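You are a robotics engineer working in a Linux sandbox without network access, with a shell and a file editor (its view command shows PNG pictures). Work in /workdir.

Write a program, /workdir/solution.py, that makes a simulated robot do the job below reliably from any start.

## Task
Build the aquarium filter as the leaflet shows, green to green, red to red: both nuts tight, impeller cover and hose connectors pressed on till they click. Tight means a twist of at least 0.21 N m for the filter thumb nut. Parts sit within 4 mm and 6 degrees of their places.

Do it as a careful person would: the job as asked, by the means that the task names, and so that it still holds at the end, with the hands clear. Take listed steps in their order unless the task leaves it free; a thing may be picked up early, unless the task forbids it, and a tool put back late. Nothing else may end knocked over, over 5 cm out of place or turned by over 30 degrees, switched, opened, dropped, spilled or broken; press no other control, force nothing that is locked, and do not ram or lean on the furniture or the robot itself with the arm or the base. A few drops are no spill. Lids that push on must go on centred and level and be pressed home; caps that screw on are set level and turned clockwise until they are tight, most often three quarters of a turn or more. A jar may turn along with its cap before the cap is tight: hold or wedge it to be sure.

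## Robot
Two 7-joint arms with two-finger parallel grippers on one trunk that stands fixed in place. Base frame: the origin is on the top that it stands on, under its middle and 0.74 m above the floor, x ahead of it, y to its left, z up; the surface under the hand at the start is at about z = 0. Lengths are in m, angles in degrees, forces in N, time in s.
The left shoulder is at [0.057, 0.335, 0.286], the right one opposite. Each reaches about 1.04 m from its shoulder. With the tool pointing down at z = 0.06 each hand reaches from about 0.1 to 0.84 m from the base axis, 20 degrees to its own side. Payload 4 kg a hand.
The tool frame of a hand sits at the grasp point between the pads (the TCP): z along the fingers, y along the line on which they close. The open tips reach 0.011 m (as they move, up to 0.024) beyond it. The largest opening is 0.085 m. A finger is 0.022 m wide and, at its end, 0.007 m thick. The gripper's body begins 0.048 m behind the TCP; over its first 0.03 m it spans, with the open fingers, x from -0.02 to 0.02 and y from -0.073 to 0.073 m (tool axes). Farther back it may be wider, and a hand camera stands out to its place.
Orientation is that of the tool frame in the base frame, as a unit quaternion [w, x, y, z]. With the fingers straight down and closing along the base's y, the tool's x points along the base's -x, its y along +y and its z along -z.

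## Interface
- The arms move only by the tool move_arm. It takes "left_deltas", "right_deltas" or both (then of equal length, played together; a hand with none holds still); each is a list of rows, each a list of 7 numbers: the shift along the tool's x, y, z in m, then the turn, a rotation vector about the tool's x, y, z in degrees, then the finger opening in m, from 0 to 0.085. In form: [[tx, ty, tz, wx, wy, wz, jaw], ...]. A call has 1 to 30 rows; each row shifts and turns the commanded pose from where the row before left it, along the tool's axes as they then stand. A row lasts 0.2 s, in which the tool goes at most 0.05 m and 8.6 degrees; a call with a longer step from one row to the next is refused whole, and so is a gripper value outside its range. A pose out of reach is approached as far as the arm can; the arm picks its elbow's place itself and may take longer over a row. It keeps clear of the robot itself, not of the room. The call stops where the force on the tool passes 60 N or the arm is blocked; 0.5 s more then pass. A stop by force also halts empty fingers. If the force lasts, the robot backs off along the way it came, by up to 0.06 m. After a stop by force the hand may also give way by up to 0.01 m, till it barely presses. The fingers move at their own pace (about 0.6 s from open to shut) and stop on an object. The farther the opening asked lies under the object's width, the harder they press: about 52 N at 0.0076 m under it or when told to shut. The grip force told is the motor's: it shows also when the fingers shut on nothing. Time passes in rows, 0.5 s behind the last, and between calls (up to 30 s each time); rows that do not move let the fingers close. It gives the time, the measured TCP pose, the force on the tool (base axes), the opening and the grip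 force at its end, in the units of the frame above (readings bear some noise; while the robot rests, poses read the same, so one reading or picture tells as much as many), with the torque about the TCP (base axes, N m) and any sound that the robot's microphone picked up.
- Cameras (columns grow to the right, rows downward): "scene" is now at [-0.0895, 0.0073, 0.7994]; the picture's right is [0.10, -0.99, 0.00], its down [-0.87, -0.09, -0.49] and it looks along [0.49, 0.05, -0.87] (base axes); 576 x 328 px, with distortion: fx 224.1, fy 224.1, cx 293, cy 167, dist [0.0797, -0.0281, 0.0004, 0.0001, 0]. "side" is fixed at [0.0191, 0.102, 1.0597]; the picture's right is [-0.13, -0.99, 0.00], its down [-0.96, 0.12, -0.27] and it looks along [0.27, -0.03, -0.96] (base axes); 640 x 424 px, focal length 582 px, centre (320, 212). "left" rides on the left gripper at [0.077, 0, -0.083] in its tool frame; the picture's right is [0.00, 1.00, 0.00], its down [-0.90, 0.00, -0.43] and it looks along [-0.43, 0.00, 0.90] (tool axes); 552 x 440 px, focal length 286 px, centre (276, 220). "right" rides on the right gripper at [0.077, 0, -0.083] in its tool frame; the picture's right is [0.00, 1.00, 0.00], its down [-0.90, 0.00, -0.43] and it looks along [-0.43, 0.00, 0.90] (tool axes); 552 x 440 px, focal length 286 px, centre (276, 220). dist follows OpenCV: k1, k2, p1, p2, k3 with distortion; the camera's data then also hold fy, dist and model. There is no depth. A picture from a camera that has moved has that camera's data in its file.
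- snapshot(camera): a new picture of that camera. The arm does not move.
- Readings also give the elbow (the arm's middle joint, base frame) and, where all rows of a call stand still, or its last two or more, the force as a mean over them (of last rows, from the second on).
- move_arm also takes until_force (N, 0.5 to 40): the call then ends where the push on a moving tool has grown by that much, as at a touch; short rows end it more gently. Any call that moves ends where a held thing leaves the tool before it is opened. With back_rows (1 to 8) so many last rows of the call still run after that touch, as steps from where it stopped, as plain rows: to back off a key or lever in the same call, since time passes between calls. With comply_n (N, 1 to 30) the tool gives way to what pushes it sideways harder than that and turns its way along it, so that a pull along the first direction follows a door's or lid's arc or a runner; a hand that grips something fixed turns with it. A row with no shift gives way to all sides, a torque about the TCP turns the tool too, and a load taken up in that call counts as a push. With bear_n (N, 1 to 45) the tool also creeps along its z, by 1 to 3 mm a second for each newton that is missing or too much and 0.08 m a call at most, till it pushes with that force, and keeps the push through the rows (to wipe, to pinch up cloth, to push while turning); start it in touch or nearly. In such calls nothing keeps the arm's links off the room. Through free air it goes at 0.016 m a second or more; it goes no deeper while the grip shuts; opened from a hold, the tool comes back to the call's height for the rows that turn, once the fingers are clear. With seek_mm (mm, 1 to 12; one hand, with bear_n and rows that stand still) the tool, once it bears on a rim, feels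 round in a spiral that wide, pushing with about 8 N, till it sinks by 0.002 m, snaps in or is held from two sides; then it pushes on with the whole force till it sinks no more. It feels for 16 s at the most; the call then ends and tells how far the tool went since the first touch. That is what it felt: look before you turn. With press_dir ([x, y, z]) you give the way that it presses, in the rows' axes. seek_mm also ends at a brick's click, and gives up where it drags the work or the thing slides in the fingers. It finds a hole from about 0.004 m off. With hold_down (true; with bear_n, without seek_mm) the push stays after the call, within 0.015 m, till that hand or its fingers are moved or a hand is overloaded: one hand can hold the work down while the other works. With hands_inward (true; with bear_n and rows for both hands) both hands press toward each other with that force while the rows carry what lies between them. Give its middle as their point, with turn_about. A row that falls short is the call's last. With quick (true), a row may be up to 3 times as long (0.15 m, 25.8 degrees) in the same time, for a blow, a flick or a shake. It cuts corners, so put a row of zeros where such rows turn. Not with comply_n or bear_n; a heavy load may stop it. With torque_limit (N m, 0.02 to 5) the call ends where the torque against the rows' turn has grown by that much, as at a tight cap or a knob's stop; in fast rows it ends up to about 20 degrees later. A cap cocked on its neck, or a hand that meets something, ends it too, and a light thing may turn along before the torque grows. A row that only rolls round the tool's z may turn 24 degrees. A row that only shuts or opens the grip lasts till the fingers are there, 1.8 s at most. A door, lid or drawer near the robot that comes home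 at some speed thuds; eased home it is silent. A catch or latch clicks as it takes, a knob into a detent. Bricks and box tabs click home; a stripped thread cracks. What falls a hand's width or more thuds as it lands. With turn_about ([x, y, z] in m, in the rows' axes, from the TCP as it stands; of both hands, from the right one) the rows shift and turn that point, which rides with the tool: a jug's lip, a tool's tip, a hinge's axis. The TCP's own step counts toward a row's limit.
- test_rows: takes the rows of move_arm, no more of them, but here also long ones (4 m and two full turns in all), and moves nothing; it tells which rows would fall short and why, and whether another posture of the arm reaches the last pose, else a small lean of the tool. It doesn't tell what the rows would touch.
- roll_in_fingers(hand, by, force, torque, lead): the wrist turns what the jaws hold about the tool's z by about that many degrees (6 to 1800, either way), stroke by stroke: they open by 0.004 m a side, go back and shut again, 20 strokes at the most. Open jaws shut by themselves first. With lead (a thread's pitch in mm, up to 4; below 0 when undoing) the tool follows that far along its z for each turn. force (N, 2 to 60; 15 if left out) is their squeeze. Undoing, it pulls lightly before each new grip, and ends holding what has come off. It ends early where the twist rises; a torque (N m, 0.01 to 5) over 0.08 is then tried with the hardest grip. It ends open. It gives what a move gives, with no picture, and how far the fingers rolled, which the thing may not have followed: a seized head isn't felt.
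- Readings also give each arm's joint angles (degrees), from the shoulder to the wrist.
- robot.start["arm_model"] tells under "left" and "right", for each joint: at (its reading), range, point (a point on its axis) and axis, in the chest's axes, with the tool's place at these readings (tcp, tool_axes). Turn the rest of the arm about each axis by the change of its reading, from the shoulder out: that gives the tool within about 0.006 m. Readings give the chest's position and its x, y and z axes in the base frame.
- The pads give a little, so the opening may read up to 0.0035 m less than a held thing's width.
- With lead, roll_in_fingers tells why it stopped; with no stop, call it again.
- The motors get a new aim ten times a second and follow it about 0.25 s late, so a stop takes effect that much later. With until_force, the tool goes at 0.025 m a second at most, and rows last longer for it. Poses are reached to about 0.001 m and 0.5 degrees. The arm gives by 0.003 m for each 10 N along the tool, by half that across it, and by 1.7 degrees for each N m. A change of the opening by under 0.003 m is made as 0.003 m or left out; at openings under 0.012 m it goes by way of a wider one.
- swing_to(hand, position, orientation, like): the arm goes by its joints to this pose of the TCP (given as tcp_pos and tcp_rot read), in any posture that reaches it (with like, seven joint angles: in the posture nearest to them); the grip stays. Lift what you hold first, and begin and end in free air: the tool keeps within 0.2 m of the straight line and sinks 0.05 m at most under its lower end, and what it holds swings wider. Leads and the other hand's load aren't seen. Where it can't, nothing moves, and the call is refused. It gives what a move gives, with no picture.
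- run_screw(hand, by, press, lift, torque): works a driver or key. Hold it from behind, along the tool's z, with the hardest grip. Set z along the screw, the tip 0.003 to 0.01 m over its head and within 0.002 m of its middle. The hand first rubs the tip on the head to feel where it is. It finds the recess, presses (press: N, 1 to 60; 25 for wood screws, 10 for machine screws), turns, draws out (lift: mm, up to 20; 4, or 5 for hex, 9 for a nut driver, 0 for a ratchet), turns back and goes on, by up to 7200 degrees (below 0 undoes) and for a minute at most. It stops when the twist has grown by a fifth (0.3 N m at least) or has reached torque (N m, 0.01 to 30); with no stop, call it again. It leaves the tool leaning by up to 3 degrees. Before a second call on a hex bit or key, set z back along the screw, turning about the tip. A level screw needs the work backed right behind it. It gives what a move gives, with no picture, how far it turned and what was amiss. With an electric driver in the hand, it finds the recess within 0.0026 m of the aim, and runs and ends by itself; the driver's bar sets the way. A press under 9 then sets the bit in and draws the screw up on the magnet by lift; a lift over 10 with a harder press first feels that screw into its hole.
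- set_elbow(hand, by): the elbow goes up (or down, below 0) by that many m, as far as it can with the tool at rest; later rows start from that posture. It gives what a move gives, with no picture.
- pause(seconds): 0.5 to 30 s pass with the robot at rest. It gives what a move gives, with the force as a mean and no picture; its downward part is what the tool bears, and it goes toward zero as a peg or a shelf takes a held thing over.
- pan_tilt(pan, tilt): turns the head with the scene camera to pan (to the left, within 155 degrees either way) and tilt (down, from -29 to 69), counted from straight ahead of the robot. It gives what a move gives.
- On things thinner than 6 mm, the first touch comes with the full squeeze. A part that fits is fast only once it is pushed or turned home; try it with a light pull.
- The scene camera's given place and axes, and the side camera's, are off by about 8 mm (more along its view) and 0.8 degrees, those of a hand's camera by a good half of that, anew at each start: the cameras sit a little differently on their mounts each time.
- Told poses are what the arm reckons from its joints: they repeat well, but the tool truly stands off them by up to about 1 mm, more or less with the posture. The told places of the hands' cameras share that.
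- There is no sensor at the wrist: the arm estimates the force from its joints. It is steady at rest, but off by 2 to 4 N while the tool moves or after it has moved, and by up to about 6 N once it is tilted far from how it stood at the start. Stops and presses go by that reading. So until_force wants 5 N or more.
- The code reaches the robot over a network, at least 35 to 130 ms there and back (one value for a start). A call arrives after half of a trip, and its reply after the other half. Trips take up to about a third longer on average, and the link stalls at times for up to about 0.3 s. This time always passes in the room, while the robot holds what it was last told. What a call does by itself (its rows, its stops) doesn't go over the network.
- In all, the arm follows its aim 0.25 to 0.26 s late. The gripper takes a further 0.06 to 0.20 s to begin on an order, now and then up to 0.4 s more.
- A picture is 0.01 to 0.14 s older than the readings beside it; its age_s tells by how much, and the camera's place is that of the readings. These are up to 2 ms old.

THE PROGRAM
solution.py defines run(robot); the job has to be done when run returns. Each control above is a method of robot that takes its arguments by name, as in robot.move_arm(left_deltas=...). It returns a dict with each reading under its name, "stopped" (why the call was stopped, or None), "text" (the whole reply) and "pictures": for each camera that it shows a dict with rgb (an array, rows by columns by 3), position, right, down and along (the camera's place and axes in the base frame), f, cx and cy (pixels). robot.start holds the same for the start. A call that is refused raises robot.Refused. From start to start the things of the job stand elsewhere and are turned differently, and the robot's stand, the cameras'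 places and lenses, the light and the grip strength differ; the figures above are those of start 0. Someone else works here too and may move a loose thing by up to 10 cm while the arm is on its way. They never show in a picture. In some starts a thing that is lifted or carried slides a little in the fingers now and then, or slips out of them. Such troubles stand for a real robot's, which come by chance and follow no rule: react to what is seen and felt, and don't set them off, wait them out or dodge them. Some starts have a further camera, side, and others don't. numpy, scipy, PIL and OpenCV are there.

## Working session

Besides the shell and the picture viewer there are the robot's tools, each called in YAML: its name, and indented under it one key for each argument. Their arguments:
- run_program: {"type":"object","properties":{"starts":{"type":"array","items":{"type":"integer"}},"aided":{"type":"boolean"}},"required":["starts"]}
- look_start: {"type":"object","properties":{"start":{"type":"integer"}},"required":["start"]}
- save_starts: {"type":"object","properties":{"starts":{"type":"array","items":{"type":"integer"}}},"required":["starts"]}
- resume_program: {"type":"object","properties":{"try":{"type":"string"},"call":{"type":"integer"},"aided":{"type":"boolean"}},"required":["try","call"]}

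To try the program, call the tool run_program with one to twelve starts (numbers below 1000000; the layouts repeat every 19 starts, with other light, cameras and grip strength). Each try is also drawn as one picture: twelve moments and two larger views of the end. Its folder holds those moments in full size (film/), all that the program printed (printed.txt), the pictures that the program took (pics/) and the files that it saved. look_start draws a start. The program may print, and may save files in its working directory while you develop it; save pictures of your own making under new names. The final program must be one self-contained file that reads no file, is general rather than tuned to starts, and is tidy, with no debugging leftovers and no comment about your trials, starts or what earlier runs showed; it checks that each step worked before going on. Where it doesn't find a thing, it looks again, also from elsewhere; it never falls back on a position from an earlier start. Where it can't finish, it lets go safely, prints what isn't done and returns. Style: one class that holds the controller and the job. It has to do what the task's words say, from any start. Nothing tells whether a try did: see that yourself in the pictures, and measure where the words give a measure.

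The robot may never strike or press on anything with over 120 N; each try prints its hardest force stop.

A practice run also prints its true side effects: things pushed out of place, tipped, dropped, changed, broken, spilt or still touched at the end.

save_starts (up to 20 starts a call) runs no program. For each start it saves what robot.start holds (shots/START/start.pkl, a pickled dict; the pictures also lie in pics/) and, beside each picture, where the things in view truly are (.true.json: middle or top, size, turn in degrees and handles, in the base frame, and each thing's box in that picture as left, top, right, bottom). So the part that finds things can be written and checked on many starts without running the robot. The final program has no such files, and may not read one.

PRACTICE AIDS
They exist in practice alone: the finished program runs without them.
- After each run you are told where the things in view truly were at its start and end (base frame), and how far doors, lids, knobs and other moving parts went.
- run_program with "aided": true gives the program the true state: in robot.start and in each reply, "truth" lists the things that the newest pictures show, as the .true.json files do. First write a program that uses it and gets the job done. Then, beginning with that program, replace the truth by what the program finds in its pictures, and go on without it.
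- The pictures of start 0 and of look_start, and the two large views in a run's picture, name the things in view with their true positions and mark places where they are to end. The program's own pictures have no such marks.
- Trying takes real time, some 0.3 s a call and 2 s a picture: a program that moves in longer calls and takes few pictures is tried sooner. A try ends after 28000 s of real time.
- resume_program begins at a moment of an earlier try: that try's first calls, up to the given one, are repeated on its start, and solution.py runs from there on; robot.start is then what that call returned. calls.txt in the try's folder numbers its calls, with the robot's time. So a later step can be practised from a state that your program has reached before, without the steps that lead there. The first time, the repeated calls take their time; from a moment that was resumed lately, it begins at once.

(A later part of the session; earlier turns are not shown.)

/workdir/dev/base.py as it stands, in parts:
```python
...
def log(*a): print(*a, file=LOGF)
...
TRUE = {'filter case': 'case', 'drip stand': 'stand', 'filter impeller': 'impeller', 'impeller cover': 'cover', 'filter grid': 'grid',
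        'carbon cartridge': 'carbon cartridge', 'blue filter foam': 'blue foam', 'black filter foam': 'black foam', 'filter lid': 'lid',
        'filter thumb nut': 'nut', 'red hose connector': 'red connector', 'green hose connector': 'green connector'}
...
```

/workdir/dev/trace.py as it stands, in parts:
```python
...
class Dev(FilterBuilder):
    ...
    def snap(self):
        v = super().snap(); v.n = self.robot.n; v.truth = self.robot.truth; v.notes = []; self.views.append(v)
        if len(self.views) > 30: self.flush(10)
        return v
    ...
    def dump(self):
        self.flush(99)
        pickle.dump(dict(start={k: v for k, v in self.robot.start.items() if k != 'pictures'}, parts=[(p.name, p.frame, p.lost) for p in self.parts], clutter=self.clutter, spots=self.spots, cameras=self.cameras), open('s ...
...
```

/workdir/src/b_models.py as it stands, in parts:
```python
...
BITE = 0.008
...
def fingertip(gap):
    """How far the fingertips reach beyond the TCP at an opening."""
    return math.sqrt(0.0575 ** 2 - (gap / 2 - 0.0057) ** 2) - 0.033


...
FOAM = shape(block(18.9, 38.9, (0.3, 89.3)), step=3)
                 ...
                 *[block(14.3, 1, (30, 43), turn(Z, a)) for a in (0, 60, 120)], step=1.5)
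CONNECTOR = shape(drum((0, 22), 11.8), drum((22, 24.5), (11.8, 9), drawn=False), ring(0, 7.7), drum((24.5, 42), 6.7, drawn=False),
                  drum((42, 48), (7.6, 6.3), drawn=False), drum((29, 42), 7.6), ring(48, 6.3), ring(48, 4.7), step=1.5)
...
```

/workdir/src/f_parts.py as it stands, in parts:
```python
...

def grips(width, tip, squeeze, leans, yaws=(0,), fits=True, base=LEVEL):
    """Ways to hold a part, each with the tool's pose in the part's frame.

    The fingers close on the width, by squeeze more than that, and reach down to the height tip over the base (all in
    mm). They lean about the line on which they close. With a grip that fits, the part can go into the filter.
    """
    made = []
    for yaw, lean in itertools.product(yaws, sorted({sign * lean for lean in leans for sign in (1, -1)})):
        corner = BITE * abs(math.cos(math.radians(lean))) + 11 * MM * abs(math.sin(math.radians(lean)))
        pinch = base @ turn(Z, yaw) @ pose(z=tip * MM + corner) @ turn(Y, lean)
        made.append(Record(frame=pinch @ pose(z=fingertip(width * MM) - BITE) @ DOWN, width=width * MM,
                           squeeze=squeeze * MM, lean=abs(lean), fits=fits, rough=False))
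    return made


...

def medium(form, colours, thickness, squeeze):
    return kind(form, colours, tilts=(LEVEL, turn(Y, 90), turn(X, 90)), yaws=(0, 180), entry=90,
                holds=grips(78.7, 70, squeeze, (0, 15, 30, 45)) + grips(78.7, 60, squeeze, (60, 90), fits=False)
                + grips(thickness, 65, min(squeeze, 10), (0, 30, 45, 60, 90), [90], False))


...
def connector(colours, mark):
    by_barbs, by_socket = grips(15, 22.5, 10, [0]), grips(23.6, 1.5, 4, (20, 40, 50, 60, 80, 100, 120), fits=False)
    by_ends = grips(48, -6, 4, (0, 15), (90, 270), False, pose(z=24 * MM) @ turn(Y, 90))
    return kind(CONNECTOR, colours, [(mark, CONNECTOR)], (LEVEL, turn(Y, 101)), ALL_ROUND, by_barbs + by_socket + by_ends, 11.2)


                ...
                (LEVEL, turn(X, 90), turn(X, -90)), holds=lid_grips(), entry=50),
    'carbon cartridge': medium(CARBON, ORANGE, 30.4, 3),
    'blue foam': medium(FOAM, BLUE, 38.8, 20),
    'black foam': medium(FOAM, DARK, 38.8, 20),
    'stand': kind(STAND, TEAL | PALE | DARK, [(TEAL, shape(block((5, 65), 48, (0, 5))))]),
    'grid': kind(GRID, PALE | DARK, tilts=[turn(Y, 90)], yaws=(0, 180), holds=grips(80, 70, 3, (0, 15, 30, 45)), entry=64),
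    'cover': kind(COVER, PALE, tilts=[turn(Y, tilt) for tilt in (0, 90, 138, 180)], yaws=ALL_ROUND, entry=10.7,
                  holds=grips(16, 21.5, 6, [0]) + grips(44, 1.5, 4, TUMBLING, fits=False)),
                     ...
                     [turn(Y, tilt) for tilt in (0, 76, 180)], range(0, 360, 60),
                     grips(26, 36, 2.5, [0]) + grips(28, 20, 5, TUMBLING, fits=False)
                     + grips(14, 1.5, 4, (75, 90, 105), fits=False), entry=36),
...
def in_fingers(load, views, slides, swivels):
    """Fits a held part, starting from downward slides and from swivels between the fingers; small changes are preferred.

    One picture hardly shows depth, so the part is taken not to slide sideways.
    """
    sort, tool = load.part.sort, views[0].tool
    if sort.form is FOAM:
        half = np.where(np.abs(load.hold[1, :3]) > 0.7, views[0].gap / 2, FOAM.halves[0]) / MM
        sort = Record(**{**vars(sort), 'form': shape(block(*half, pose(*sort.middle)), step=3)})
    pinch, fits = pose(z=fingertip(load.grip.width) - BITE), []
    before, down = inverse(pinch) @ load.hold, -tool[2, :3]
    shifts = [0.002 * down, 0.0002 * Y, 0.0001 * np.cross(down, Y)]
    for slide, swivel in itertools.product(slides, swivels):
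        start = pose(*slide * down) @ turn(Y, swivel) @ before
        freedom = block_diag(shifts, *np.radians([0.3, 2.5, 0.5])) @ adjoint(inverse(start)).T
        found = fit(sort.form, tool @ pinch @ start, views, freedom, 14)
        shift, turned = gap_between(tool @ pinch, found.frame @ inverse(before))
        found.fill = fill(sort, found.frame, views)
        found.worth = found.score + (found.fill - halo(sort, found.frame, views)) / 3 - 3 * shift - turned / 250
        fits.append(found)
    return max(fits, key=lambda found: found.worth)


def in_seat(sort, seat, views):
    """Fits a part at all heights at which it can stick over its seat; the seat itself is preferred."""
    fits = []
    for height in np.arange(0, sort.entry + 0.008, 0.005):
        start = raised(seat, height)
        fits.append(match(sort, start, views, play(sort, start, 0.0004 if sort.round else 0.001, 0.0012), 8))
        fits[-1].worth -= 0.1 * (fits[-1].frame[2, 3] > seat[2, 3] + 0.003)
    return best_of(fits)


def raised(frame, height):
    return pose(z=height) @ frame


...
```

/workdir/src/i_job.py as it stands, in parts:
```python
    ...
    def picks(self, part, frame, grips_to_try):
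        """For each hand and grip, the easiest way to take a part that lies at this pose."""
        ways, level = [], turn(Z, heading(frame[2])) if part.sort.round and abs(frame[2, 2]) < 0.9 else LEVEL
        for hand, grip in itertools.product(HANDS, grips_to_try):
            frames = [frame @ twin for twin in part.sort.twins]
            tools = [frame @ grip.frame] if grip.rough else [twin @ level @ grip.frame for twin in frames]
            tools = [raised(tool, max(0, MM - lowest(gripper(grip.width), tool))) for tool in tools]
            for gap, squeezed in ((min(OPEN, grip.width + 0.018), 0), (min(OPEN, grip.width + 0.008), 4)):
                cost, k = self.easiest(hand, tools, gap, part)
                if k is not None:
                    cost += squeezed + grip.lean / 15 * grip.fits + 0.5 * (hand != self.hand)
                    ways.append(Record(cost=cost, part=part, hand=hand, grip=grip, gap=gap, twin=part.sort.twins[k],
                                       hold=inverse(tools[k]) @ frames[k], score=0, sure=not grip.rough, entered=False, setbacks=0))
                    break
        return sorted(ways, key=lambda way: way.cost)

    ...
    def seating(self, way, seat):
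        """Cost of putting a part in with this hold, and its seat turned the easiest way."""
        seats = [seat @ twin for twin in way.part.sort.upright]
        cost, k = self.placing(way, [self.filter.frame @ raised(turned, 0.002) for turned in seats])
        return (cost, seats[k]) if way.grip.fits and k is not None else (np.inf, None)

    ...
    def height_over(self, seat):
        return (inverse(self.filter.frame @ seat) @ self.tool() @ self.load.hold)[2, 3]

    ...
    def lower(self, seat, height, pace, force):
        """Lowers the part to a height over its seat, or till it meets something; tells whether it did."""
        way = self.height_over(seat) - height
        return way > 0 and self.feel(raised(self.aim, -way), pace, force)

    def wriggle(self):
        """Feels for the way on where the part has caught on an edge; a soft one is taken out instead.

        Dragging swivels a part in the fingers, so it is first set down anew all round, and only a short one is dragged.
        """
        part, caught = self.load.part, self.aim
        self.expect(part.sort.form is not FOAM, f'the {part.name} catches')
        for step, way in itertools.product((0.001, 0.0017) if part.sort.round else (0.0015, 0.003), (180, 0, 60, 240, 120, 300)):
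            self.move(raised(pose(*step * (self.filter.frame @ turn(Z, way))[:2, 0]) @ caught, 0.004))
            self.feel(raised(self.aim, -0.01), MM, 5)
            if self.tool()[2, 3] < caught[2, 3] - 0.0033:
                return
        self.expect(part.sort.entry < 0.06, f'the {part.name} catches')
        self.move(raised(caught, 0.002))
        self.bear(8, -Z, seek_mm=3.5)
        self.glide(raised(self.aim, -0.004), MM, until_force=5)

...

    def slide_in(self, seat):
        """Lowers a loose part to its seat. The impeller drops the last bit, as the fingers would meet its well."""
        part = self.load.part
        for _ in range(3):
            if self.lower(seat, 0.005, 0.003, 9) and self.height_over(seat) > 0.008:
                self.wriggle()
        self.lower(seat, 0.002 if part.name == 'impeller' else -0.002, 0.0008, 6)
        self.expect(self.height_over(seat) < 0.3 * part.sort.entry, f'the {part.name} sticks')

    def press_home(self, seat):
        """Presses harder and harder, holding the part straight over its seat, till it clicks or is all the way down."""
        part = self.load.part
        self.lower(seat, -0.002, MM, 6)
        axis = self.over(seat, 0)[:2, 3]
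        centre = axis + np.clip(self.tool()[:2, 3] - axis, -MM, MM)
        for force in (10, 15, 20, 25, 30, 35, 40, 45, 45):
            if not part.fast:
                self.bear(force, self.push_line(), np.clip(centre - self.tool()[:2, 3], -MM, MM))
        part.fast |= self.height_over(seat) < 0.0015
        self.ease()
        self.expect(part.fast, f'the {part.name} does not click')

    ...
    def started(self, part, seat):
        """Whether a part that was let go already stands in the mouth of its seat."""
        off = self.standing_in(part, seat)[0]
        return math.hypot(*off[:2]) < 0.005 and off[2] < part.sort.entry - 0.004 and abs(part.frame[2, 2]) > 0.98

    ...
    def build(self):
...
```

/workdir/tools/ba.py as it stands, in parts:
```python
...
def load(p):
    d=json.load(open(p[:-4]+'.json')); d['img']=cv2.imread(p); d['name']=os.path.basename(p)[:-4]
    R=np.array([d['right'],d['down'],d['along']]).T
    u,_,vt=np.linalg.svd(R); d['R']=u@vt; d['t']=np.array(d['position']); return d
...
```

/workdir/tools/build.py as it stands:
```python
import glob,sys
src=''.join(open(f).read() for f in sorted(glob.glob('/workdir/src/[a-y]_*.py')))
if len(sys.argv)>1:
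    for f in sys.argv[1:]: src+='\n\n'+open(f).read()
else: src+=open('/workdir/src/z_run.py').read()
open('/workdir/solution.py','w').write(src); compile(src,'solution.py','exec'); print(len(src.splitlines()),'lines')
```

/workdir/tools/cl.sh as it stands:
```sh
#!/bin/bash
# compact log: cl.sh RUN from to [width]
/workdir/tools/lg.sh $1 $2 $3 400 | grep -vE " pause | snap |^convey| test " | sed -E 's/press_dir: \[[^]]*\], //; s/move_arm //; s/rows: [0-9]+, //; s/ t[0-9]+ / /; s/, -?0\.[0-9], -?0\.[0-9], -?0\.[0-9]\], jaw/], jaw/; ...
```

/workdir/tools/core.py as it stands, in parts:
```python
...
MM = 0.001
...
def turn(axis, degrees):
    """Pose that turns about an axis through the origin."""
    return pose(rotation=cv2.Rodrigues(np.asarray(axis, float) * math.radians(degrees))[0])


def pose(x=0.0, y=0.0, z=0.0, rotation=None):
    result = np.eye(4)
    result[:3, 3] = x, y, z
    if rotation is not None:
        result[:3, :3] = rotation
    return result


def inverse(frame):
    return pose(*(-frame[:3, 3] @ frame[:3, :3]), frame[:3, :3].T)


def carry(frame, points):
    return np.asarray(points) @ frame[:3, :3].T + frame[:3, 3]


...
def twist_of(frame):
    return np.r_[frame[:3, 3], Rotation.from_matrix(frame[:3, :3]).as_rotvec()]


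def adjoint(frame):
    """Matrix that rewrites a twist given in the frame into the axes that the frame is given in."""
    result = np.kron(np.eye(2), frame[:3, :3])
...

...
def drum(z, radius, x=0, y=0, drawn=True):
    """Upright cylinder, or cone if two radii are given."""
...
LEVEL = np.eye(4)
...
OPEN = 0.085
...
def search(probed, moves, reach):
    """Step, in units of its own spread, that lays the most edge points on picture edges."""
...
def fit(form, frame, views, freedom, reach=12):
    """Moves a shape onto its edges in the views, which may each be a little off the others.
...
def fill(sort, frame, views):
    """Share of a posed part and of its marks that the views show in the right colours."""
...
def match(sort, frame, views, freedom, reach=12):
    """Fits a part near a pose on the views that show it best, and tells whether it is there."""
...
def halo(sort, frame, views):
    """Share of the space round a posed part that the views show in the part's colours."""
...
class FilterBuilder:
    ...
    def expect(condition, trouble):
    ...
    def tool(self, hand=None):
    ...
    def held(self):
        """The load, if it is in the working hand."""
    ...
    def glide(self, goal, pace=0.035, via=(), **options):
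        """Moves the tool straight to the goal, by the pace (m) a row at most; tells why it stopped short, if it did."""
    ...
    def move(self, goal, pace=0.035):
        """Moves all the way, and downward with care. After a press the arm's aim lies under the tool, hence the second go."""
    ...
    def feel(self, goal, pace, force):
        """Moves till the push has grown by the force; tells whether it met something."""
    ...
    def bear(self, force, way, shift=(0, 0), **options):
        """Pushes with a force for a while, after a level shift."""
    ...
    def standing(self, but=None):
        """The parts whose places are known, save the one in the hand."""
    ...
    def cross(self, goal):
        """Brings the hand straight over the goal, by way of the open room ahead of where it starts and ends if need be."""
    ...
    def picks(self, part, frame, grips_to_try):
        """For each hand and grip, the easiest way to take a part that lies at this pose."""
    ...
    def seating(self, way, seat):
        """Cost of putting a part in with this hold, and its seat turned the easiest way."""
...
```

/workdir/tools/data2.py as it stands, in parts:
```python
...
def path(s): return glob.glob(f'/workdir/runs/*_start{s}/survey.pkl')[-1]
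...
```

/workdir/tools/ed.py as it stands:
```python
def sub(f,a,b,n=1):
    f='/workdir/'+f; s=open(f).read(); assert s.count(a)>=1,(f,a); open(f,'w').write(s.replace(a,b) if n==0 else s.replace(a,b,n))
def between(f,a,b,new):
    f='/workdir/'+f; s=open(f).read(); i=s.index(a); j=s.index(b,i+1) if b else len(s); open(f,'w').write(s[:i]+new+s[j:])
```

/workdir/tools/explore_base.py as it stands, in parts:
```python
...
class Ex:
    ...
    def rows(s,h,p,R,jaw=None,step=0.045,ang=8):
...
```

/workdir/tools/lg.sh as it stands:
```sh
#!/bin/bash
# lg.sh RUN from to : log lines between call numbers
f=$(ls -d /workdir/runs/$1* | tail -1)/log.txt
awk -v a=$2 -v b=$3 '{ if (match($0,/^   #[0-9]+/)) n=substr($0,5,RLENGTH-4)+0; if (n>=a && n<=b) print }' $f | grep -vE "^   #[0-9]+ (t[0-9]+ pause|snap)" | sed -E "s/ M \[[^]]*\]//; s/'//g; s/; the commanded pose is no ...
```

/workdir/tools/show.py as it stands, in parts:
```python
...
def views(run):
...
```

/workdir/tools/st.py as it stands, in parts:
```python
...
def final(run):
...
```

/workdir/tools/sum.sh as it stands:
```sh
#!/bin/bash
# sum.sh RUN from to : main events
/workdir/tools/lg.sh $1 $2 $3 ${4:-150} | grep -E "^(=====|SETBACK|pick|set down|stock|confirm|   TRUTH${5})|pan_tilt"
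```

View /workdir/view/a.png

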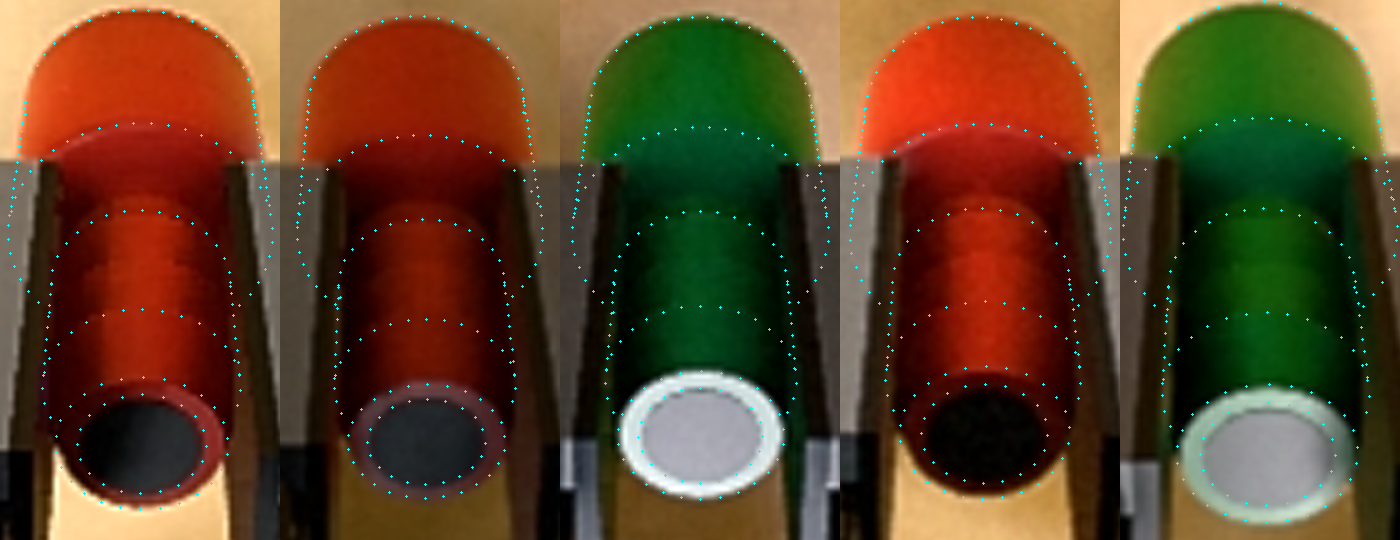

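```bash
cd /workdir && cat > /tmp/e3.py <<'EOF'
import sys; sys.path.insert(0,'/workdir/tools')
from ed import *
sub('src/b_models.py',"drum((24.5, 42), 6.7, drawn=False)","drum((24.5, 42.5), 7.6, drawn=False)")
between('src/f_parts.py',"    pinch, fits = pose(z=fingertip","def in_seat",'''    pinch = pose(z=fingertip(load.grip.width) - BITE)
    before, down = inverse(pinch) @ load.hold, -tool[2, :3]
    doubt = block_diag([0.002 * down, 0.0002 * Y, 0.0001 * np.cross(down, Y)], *np.radians([0.3, 2.5, 0.5]))

    def fitted(slide, swivel):
        start = pose(*slide * down) @ turn(Y, swivel) @ before
        found = fit(sort.form, tool @ pinch @ start, views, doubt @ adjoint(inverse(start)).T, 14)
        change = twist_of(inverse(tool @ pinch) @ found.frame @ inverse(before))
        found.slide, found.swivel, found.fill = change[:3] @ down, math.degrees(change[4]), fill(sort, found.frame, views)
        found.worth = (found.score + (found.fill - halo(sort, found.frame, views)) / 3
                       - 3 * abs(found.slide) - abs(found.swivel) / 250)
        return found

    best = max(itertools.starmap(fitted, itertools.product(slides, swivels)), key=lambda found: found.worth)
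    return fitted(best.slide, best.swivel)


''')
between('src/i_job.py',"        part, caught = self.load.part, self.aim","    def slide_in",'''        def sunk():
            return self.tool()[2, 3] < caught[2, 3] - 0.002

        part, caught = self.load.part, self.aim
        self.expect(part.sort.form is not FOAM, f'the {part.name} catches')
        for step, way in itertools.product((0.001, 0.0017) if part.sort.round else (0.0015, 0.003), (180, 0, 60, 240, 120, 300)):
            self.move(raised(pose(*step * (self.filter.frame @ turn(Z, way))[:2, 0]) @ caught, 0.004))
            self.feel(raised(self.aim, -0.01), MM, 5)
            if sunk():
                return
        if part.sort.entry < 0.06:
            self.move(raised(caught, 0.002))
            self.bear(8, -Z, seek_mm=3.5)
            self.glide(raised(self.aim, -0.004), MM, until_force=5)
        self.expect(sunk(), f'the {part.name} catches')

    def enter(self, seat):
        """Gets the part past the mouth of its seat."""
        part, self.load.entered = self.load.part, True
        self.lower(seat, part.sort.entry - 0.007, MM, 6)
        if self.height_over(seat) > part.sort.entry - 0.003:
            self.wriggle()
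        part.rolled = 0

''')
sub('src/f_parts.py',"by_ends, 11.2)","by_ends, 10.5)")
sub('src/f_parts.py',"entry=10.7,","entry=9,")
sub('src/i_job.py',"off[2] < part.sort.entry - 0.004 and","off[2] < part.sort.entry - 0.0015 and")
sub('src/f_parts.py',"def medium(form, colours, thickness, squeeze):","def medium(form, colours, thickness, tip, squeeze):")
sub('src/f_parts.py',"grips(78.7, 70, squeeze, (0, 15, 30, 45))","grips(78.7, tip, squeeze, (0, 15, 30, 45))")
sub('src/f_parts.py',"30.4, 3)","30.4, 70, 3)")
sub('src/f_parts.py',"38.8, 20)","38.8, 66, 20)",0)
EOF
python3 /tmp/e3.py; grep -h -B4 "roll_in_fingers" runs/02[67]*/log.txt | grep "^   at" | awk '{print $4}' | sort -n | tr '\n' ' '; cd tools; OMP_NUM_THREADS=1 python3 hold2.py 027 2>&1 | cut -c1-260
```

```text
4.94 5.15 5.96 6.06 6.10 6.17 6.17 6.37 6.39 6.44 6.44 6.44 6.44 6.45 6.49 6.49 6.50 6.58 6.68 6.68 6.68 6.69 6.69 6.70 6.70 6.74 6.74 6.75 6.75 6.75 6.80 6.80 6.86 6.95 7.05 7.07 7.17 7.20 7.27 7.30 7.40 7.67 7.76 7.97 7.97 8.12 8.12 8.17 8.68 9.18 start121 red connector 60  #439(-1.4 -0.1 0.3|0.53 was -1.4 0.3) #446(-2.6 0.6 2.8|0.57 was -1.6 1.4)
('blue foam', True) 10 mean [-0.6  0.6 -0.6  0.6] sd [0.7 0.8 0.7 0.8]
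('cartridge', True) 10 mean [-0.7  0.9 -0.6  0.8] sd [0.4 0.5 0.4 0.5]
('connector', False) 15 mean [-0.5  0.  -0.4 -0.1] sd [1.2 1.3 0.9 0.9]
('connector', True) 32 mean [ 0.  -0.3 -0.8  0.9] sd [0.6 0.8 1.4 2. ]
('cover', False) 2 mean [ 1.  -1.4  1.  -1.4] sd [0.3 0.5 0.3 0.5]
('cover', True) 12 mean [ 0.8 -0.8  0.8 -0.8] sd [0.8 0.7 0.8 0.7]
('grid', True) 22 mean [ 0.2 -0.6  0.2 -0.6] sd [0.5 0.4 0.5 0.4]
('impeller', True) 12 mean [-0.1 -0.3 -0.1 -0.3] sd [0.6 0.5 0.6 0.5]
('lack foam', False) 1 mean [0.5 1.3 0.6 1.9] sd [0. 0. 0. 0.]
('lack foam', True) 13 mean [-0.4  1.  -0.5  1.2] sd [0.7 0.3 0.7 0.4]
('lid', True) 10 mean [-0.2 -0.2 -0.2 -0.2] sd [0.5 0.4 0.5 0.4]
('nut', False) 2 mean [-0.3 -0.8 -0.3 -0.8] sd [0.5 0.  0.5 0. ]
('nut', True) 22 mean [ 0.2 -0.5  0.5 -0.8] sd [0.6 0.4 0.6 0.5]
```

```bash
cd /workdir; cat tools/st.py; tools/sum.sh 027_start123 120 220 200
```

```text
# builder in the final state of a run
from sv import *
def final(run):
    st=show.load(run); b=FilterBuilder(Record(start=st['start'])); b.clutter,b.spots,b.cameras=st['clutter'],st['spots'],st['cameras']
    left=list(st['parts']); keep=[]
    for p in b.parts:
        k=next((k for k,q in enumerate(left) if q[0]==p.name),None)
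        if k is not None: _,p.frame,p.lost=left.pop(k); keep.append(p)
    b.parts=keep; return b
def part(b,name): return [p for p in b.parts if p.name==name][0]
def why(b,p,top=10,grips=None):
    print(p.name,fmt(p.frame)); rows=[]
    for grip in grips or p.sort.grips:
        for k,t in enumerate([p.frame@t@grip.frame for t in p.sort.twins[:1 if grip.rough else None]]):
            if not points_down(t): continue
            t2=raised(t,max(0,MM-lowest(gripper(grip.width),t))); whole=gripper(min(OPEN,grip.width+.008),True)
            if lowest(whole,t2)<0: continue
            fr=[raised(t2,h) for h in (0,.02,.05,.1,.17)]; P=min((clearance(whole,fr,balls_on(q)).min(),q.name) for q in b.standing(p)); C=clearance(whole,fr,b.clutter).min()
            for h in HANDS:
                c=b.stances(h,[t2],0.17)[1].min(); c0=b.stances(h,[t2],0.08)[1].min()
                r=dict(parts=P,clutter=(C,''),body0=(clearance(whole,fr[:3],b.body(h)).min(),''),body=(clearance(whole,fr,b.body(h)).min(),''))
                rows.append((min(r['parts'][0],r['clutter'][0],r['body0'][0])-(0.02 if c0>20 else 0),h[0],grip.lean,'w%.0f'%(grip.width/MM),'toolz',t2[:3,2].round(2),'x',t2[:3,0].round(1),'cost %.1f %.1f'%(c0,c),{a:(round(x/MM),n) if n else round(x/MM) for a,(x,n) in r.items()}))
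    for r in sorted(rows,key=lambda r:-r[0])[:top]: print('  ',*r[1:])
===== grid #122
pick grid right lean 0 fits cost 2.2 cpu 45
SETBACK #139 stopped in row 17 (right hand): the held thing left the tool
   TRUTH #141 filter grid now [0.135, 0.054, 0.002] -170.0 90 was [0.225, 0.221, 0.05]
stock 2s grid [89.6 47.8 2.0 yaw -17.2 tilt 89.4];
pick grid right lean 30 fits cost 5.4 cpu 48
set down [430.0 -365.0 2.0 yaw -25.7 tilt 90.0]
   TRUTH #176 filter grid now [0.43, -0.409, 0.002] -178.0 90 was [0.135, 0.054, 0.002]
SETBACK #178 there is no place to set the grid down
stock 1s
pick grid right lean 45 fits cost 5.5 cpu 68
set down [400.0 -395.0 2.0 yaw 165.7 tilt 90.0]
   TRUTH #216 filter grid now [0.4, -0.439, 0.002] -92.0 90 was [0.43, -0.409, 0.002]
SETBACK #218 there is no place to set the grid down
```

```bash
cd /workdir && tools/cl.sh 027_start123 156 177 170 | grep -v "^at"; cd tools; python3 show.py 027_start123 3 1 167 171 207; cat > /tmp/w.py <<'EOF'
import sys; sys.path.insert(0,'/workdir/tools')
from st import *
b=final('027_start123'); g=[p for p in b.parts if p.name=='grid' and p.frame[2,2]<0.5][0]; seat=pose(1.4*MM,0,6*MM)
for w in b.picks(g,g.frame,g.sort.grips): print(w.hand,w.grip.lean,round(w.cost,1),b.seating(w,seat)[0], (inverse(w.hold))[:3,:].round(3).tolist())
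EOF
python3 /tmp/w.py
```

```text
#156 r {u12 [-96.9 0.6 57.3] jaw: 85.0} -> [174.8 62.2 87.1] F [-0.3 -4.2 1.2] gap 85.1 0N   
track grid score 0.92 fill 0.90 n 128 (-0.65 -0.94 1.35 | -0.03 0.65 0.17) [91.0 47.1 2.7 yaw -92.9 tilt 90.0] ERR 0.4 0.4 0.6 tilt 90/90 
#159 r {u12 [-40.4 -0.7 22.0] jaw: 85.0} -> [177.3 61.5 41.4] F [0.2 -2.5 3.4] gap 85.1 0N   
track grid score 0.86 fill 0.90 n 128 (-0.41 0.16 -0.25 | 0.05 -0.19 0.16) [90.8 47.2 2.4 yaw 16.6 tilt 89.8] ERR 0.2 0.5 0.5 tilt 90/90 
#162 r {[-2.2 0.0 1.6] jaw: 85.0} -> [176.9 61.4 38.6] F [-0.2 -2.3 3.3] gap 85.1 0N   
#163 r {u8 [-19.0 -0.0 11.1] jaw: 85.0} -> [176.8 61.3 16.5] F [0.2 -2.9 3.5] gap 85.1 0N   
#164 r {[0.0 0.0 0.0] jaw: 77.0} -> [176.9 61.3 16.6] F [0.3 -2.7 3.7] gap 79.9 16N   
#165 r {u15 [25.9 0.0 -15.1] jaw: 77.0} -> [177.1 61.7 46.8] F [0.7 -2.7 0.5] gap 79.9 16N   
load grid score 0.92 fill 0.78 n 121 tries 1 change (0.34 -0.00 -0.13 | -0.13 0.41 0.01) ERR 0.4 1.1 0.6 tilt 90/90
set down [430.0 -365.0 2.0 yaw -25.7 tilt 90.0]
#169 r {[-148.4 -239.7 -343.1 -72.4 -0.2 42.3] jaw: 77.0} -> [391.6 -373.0 91.4] F [-1.2 1.0 0.8] gap 79.9 16N   
#170 r {[-59.4 25.1 -62.7 -13.2 -0.0 7.7] jaw: 77.0} -> [429.8 -451.9 71.7] F [-2.7 -0.6 -1.8] gap 79.9 17N   
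#171 r {u12 [-13.7 0.0 8.1] jaw: 77.0} -> [430.4 -451.8 56.3] F [-0.7 -0.1 -0.5] gap 79.9 16N   
load grid score 0.93 fill 0.78 n 121 tries 1 change (-0.01 0.01 0.09 | 0.07 -0.22 0.22) ERR 0.5 -0.5 0.3 tilt 90/91
#174 r {u12 [-30.2 -0.0 17.6] jaw: 77.0} -> [430.6 -451.9 21.3] F [-0.9 0.3 2.6] gap 79.9 16N   
#175 r {u6 [-7.8 -0.0 4.5] jaw: 77.0} -> [430.2 -451.7 16.5] F [0.3 -1.1 2.4] gap 79.9 16N STOP 
TRUTH #176 filter grid now [0.43 -0.409 0.002] -178.0 90 was [0.135 0.054 0.002]
#176 r {[0.0 0.0 0.0] jaw: 85.0} -> [430.2 -451.6 16.4] F [-0.4 -0.7 1.3] gap 85.1 0N   
#177 r {[25.9 0.1 -15.1] jaw: 85.0} -> [430.1 -451.8 46.2] F [-0.8 -0.2 -1.0] gap 85.1 0N   
right 30 3.9 inf [[-0.866, -0.0, 0.5, -0.015], [0.0, 1.0, -0.0, 0.0], [-0.5, 0.0, -0.866, 0.087]]
left 45 4.9 inf [[-0.707, 0.0, 0.707, -0.016], [-0.0, 1.0, 0.0, -0.0], [-0.707, 0.0, -0.707, 0.087]]
right 45 4.9 inf [[-0.707, -0.0, 0.707, -0.016], [0.0, 1.0, -0.0, 0.0], [-0.707, 0.0, -0.707, 0.087]]
```

View /workdir/view/a.png

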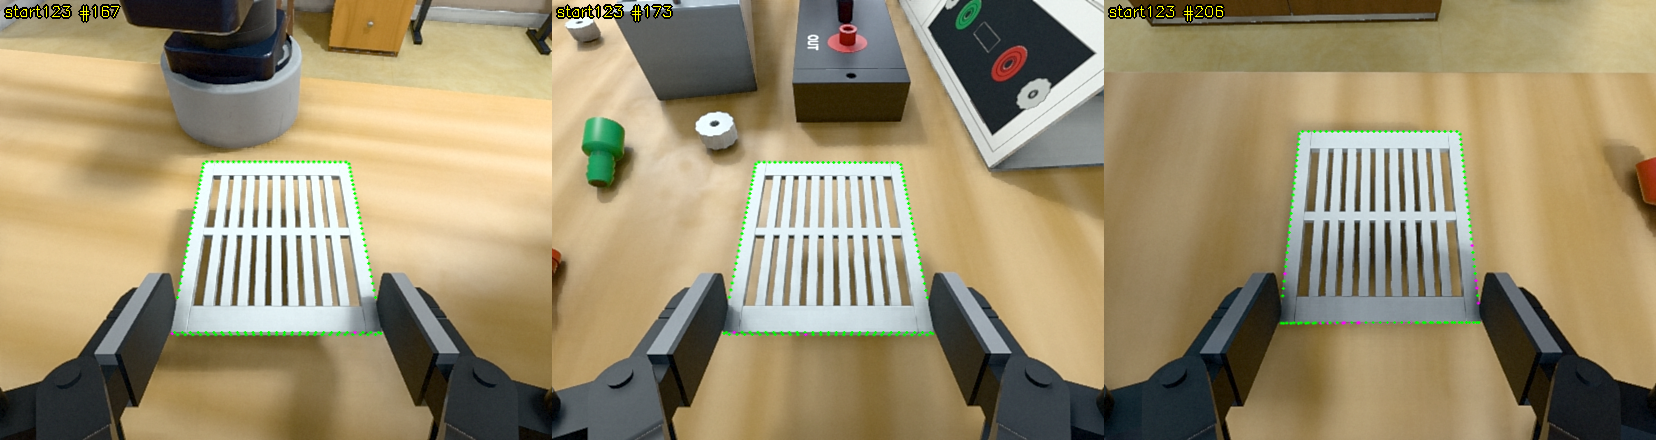

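```bash
cd /workdir; cat > tools/drops.py <<'EOF'
# where dropped parts came to rest, and what it took to go on
import re,glob,sys,numpy as np
for f in sorted(sum([glob.glob('/workdir/runs/%s*/log.txt'%a) for a in sys.argv[1:]],[])):
    L=open(f).read().split('\n'); case=None; part=''
    for k,l in enumerate(L):
        if l.startswith('====='): part=l[6:].split(' #')[0]
        if l.startswith('pick'): held=re.match(r'pick (.*) (left|right)',l).group(1)
        m=re.match(r'track case.*\[(\S+) (\S+) \S+ yaw (\S+)',l) or re.match(r'stock .*?case \[(\S+) (\S+) \S+ yaw (\S+)',l)
        if m: case=[float(x) for x in m.groups()]
        if l.startswith('DROP') or l.startswith('   #') and 'left the tool' in l and re.search(r'gap \S+ [01]N',l):
            p=np.array(eval(re.search(r'-> (\[.*?\])',l).group(1))); n=re.search(r'#(\d+)',l).group(1)
            c,s=np.cos(np.radians(case[2])),np.sin(np.radians(case[2])); loc=lambda p:np.rint([c*(p[0]-case[0])+s*(p[1]-case[1]),-s*(p[0]-case[0])+c*(p[1]-case[1]),p[2]]).astype(int).tolist()
            rest='same'; sb=-1; end='?'
            for l2 in L[k+1:]:
                if l2.startswith('=====') or l2.startswith('END'): end='ok' if l2.startswith('=====') else 'end'; break
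                if l2.startswith('GIVEUP'): end='FAIL'; break
                sb+=l2.startswith('SETBACK')
            for l2 in L[k:]:
                if l2.startswith('load') or l2.startswith('====='): break
                m=re.match(r'   TRUTH #\d+ (.*) now (\[.*?\]) (\S+) (\S+)',l2)
                if m and all(w in m.group(1) for w in held.split()) and not (held=='impeller' and 'cover' in m.group(1)): rest='%s t%s'%(loc(np.array(eval(m.group(2)))*1e3),m.group(4))
            print(f.split('/')[-2].replace('start',''),n,held[:8],'from',loc(p),'->',rest,end,'+%d'%sb)
EOF
python3 tools/drops.py 012 013 014 015 017 018 021 022 027 | sed 's/, /,/g'
```

```text
012_29 462 nut from [110,3,206] -> [142,-1,115] t0 end +5
012_31 390 nut from [110,-2,201] -> [139,-1,114] t0 end +5
012_32 350 lid from [105,144,91] -> same ok +-1
012_32 483 nut from [-112,4,206] -> [68,-1,115] t1 end +5
012_33 242 carbon c from [-51,120,113] -> same ok +0
012_36 401 nut from [112,3,203] -> [138,0,114] t0 end +5
012_37 489 nut from [109,2,204] -> [142,-8,115] t0 end +2
012_45 70 impeller from [-271,11,89] -> same ok +0
012_60 365 nut from [112,-3,208] -> [141,-6,114] t0 end +5
012_60 438 nut from [110,-3,203] -> [-75,-4,115] t0 end +2Traceback (most recent call last):
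  File "/workdir/tools/drops.py", line 12, in <module>
    c,s=np.cos(np.radians(case[2])),np.sin(np.radians(case[2])); loc=lambda p:np.rint([c*(p[0]-case[0])+s*(p[1]-case[1]),-s*(p[0]-case[0])+c*(p[1]-case[1]),p[2]]).astype(int).tolist()
                          ~~~~^^^
TypeError: 'NoneType' object is not subscriptable
```

```bash
cd /workdir && sed -i 's/case=None; part/case=[0,0,0]; part/' tools/drops.py && python3 tools/drops.py 013 014 015 017 018 021 022 027 | sed 's/, /,/g'
```

```text
Traceback (most recent call last):
  File "/workdir/tools/drops.py", line 22, in <module>
    print(f.split('/')[-2].replace('start',''),n,held[:8],'from',loc(p),'->',rest,end,'+%d'%sb)
                                                 ^^^^
NameError: name 'held' is not defined. Did you mean: 'help'?
```

```bash
cd /workdir && python3 tools/drops.py 017 018 021 022 027 | sed 's/, /,/g'
```

```text
017_84 86 impeller from [-283,158,90] -> same ok +0
017_86 73 impeller from [-160,218,140] -> [-132,230,12] t76 end +8
017_86 341 lid from [48,142,90] -> same end +6
018_84 347 lid from [53,141,178] -> [59,179,28] t0 ok +0
018_84 464 nut from [100,42,170] -> [158,40,13] t90 end +8
018_86 464 green co from [244,118,132] -> [344,125,11] t101 end +0
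021_103 92 impeller from [-266,157,170] -> [-329,-144,12] t76 ok +1
021_103 799 red conn from [283,120,78] -> [225,77,11] t101 ok +0
021_108 288 cover from [214,-5,101] -> [228,-7,17] t0 ok +0
021_108 555 nut from [185,15,153] -> [198,16,9] t0 ok +0
021_97 337 carbon c from [238,-130,159] -> [272,-138,45] t0 ok +0
021_97 498 nut from [186,-185,58] -> [215,-140,9] t180 ok +0
021_97 777 green co from [404,-32,55] -> [402,-16,11] t101 end +1
022_100 176 grid from [-138,26,222] -> [-97,91,40] t90 end +8
022_101 519 green co from [241,84,46] -> [239,71,12] t91 end +0
022_104 306 blue foa from [-293,126,114] -> same ok +0
022_127 174 cover from [305,-227,67] -> [325,-251,17] t138 ok +0
022_127 364 carbon c from [-103,106,114] -> same ok +0
022_96 73 impeller from [76,-79,150] -> [42,-121,12] t76 ok +1
022_96 103 impeller from [83,-120,141] -> [100,-112,12] t76 ok +0
027_122 276 blue foa from [-105,179,114] -> same ok +0
027_122 334 black fo from [-175,-114,116] -> same ok +0
027_123 139 grid from [-181,-90,176] -> [-201,-131,2] t90 end +8
```

```bash
cd /workdir && cat > /tmp/e4.py <<'EOF'
import sys; sys.path.insert(0,'/workdir/tools')
from ed import *
sub('src/f_parts.py',"fits=True, base=LEVEL):","fits=True, base=LEVEL, drop=0):")
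sub('src/f_parts.py',"With a grip that fits, the part can go into the filter.\n","With a grip that fits, the part can go into the filter,\n    though it may have to drop the last mm of its way.\n")
sub('src/f_parts.py',"fits=fits, rough=False))","fits=fits, drop=drop * MM, rough=False))")
sub('src/f_parts.py',"yaws=(0, 180), holds=grips(80, 70, 3, (0, 15, 30, 45)), entry=64),","yaws=(0, 180), entry=64,\n                 holds=grips(80, 70, 3, (0, 15, 30, 45)) + grips(80, 70, 3, [30], drop=12)),")
sub('src/f_parts.py',"grips(26, 36, 2.5, [0])","grips(26, 36, 2.5, [0], drop=2)")
sub('src/i_job.py',"raised(turned, 0.002) for turned in seats])","raised(turned, way.grip.drop or 0.002) for turned in seats])")
sub('src/i_job.py',"grip.lean / 15 * grip.fits + 0.5","grip.lean / 15 * grip.fits + 200 * grip.drop + 0.5")
between('src/i_job.py',"    def slide_in","    def press_home",'''    def slide_in(self, seat):
        """Lowers a loose part to its seat, or as near to it as the hand can go."""
        part, drop = self.load.part, self.load.grip.drop
        for _ in range(3):
            if self.lower(seat, max(drop, 0.005), 0.003, 9) and self.height_over(seat) > drop + 0.008:
                self.wriggle()
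        self.lower(seat, drop or -0.002, 0.0008, 6)
        self.expect(self.height_over(seat) < 0.3 * part.sort.entry, f'the {part.name} sticks')

''')
sub('src/i_job.py',"> drop + 0.008:","> max(drop, 0.005) + 0.003:")
EOF
python3 /tmp/e4.py; cat > dev/drop.py <<'EOF'
# test harness: opens the jaws somewhere on the way, to try the recovery
import random
DROPS = {'impeller': 1, 'cover': 1, 'grid': 1, 'carbon cartridge': 1, 'blue foam': 1, 'black foam': 1, 'lid': 1, 'nut': 1, 'red connector': 1, 'green connector': 0}
class Dropper(Spy):
    left = 0; due = None
    def __getattr__(s, name):
        f = super().__getattr__(name)
        if name != 'move_arm': return f
        def g(**k):
            d = s.dev; L = d.held
            if L and s.due is not None and not L.entered and 'bear_n' not in k:
                key = d.hand + '_deltas'; rows = k[key]; way = np.cumsum(np.linalg.norm(np.array(rows)[:, :3], axis=1))
                if way[-1] > s.due:
                    n = int(np.argmax(way > s.due)); s.due = None; s.left -= 1; wide = min(OPEN, L.grip.width + 0.008); jaw = rows[-1][6]
                    f(**{**k, key: rows[:max(0, n - 1)] + [r[:6] + [wide] for r in rows[max(0, n - 1):n + 2]]})
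                    f(**{key: [[0] * 6 + [wide]] * 2}); log('DROP', L.part.name, '#%d' % s.n, '->', (d.tool()[:3, 3] * 1e3).round().tolist())
                    o = dict(f(**{key: [[0] * 6 + [jaw]]})); o['stopped'] = 'the held thing left the tool'; return o
                s.due -= way[-1]
            return f(**k)
        return g
class Drop(Dev):
    def grasp(self, way):
        super().grasp(way); s = self.robot; s.due = None
        if s.left > 0 and way.part.name == self.step and way.grip.fits:
            seat = carry(self.filter.frame, self.seat[:3, 3]); far = np.linalg.norm(seat - way.part.frame[:3, 3]) + 0.06
            s.due = self.rng.uniform(0.015, 0.05) if self.rng.random() < 0.2 else self.rng.uniform(0.05, far + 0.03)
    def persist(self, step, *a, **k):
        if not a: return super().persist(step, *a, **k)
        self.robot.left, self.seat = DROPS[a[0].name], a[1]
        if super().persist(step, *a, tries=6): return True
        log('GIVEUP', a[0].name); self.failed.append(a[0].name)
        if self.load or a[0].name == 'lid': return False
        self.parts = [p for p in self.parts if p is not a[0]]
        for t in self.robot.snapshot(camera='scene')['truth']:
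            if TRUE.get(t['name']) == a[0].name and not any(np.linalg.norm(carry(p.frame, p.sort.middle) - t['centre']) < 0.01 for p in self.standing()):
                log('LEFT', t)
                if np.linalg.norm(np.subtract(t['centre'][:2], self.filter.frame[:2, 3])) < 0.1 and t['centre'][2] > 0.06: return False
                self.clutter = np.r_[self.clutter, [[*t['centre'], 0.02]]]
        return True
def run(robot):
    d = Drop(Dropper(robot)); d.robot.dev = d; d.failed = []; d.rng = random.Random(int(robot.start['pictures']['scene']['rgb'].sum()))
    try: d.build()
    except Exception: log(traceback.format_exc()); print(traceback.format_exc()[-500:])
    log('END', d.setbacks); print(len(d.setbacks), 'setbacks; gave up', d.failed); d.dump()
EOF
python3 - <<'EOF'
import sys; sys.path.insert(0,'/workdir/tools')
from ed import *
sub('dev/drop.py',"f(**{key: [[0] * 6 + [wide]] * 2}); log('DROP', L.part.name, '#%d' % s.n, '->', (d.tool()[:3, 3] * 1e3).round().tolist())","o = f(**{key: [[0] * 6 + [wide]] * 2}); log('DROP', L.part.name, '#%d' % s.n, '->', (np.array(o[d.hand + '_tcp_pos']) * 1e3).round().tolist())")
# keep what was believed when each picture was taken
sub('dev/trace.py',"v.notes = []; self.views.append(v)","v.notes = []; v.state = [(p.name, p.frame, p.lost) for p in self.parts]; self.views.append(v)")
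EOF
python3 tools/build.py dev/base.py dev/trace.py dev/drop.py
```

```text
2066 lines
```

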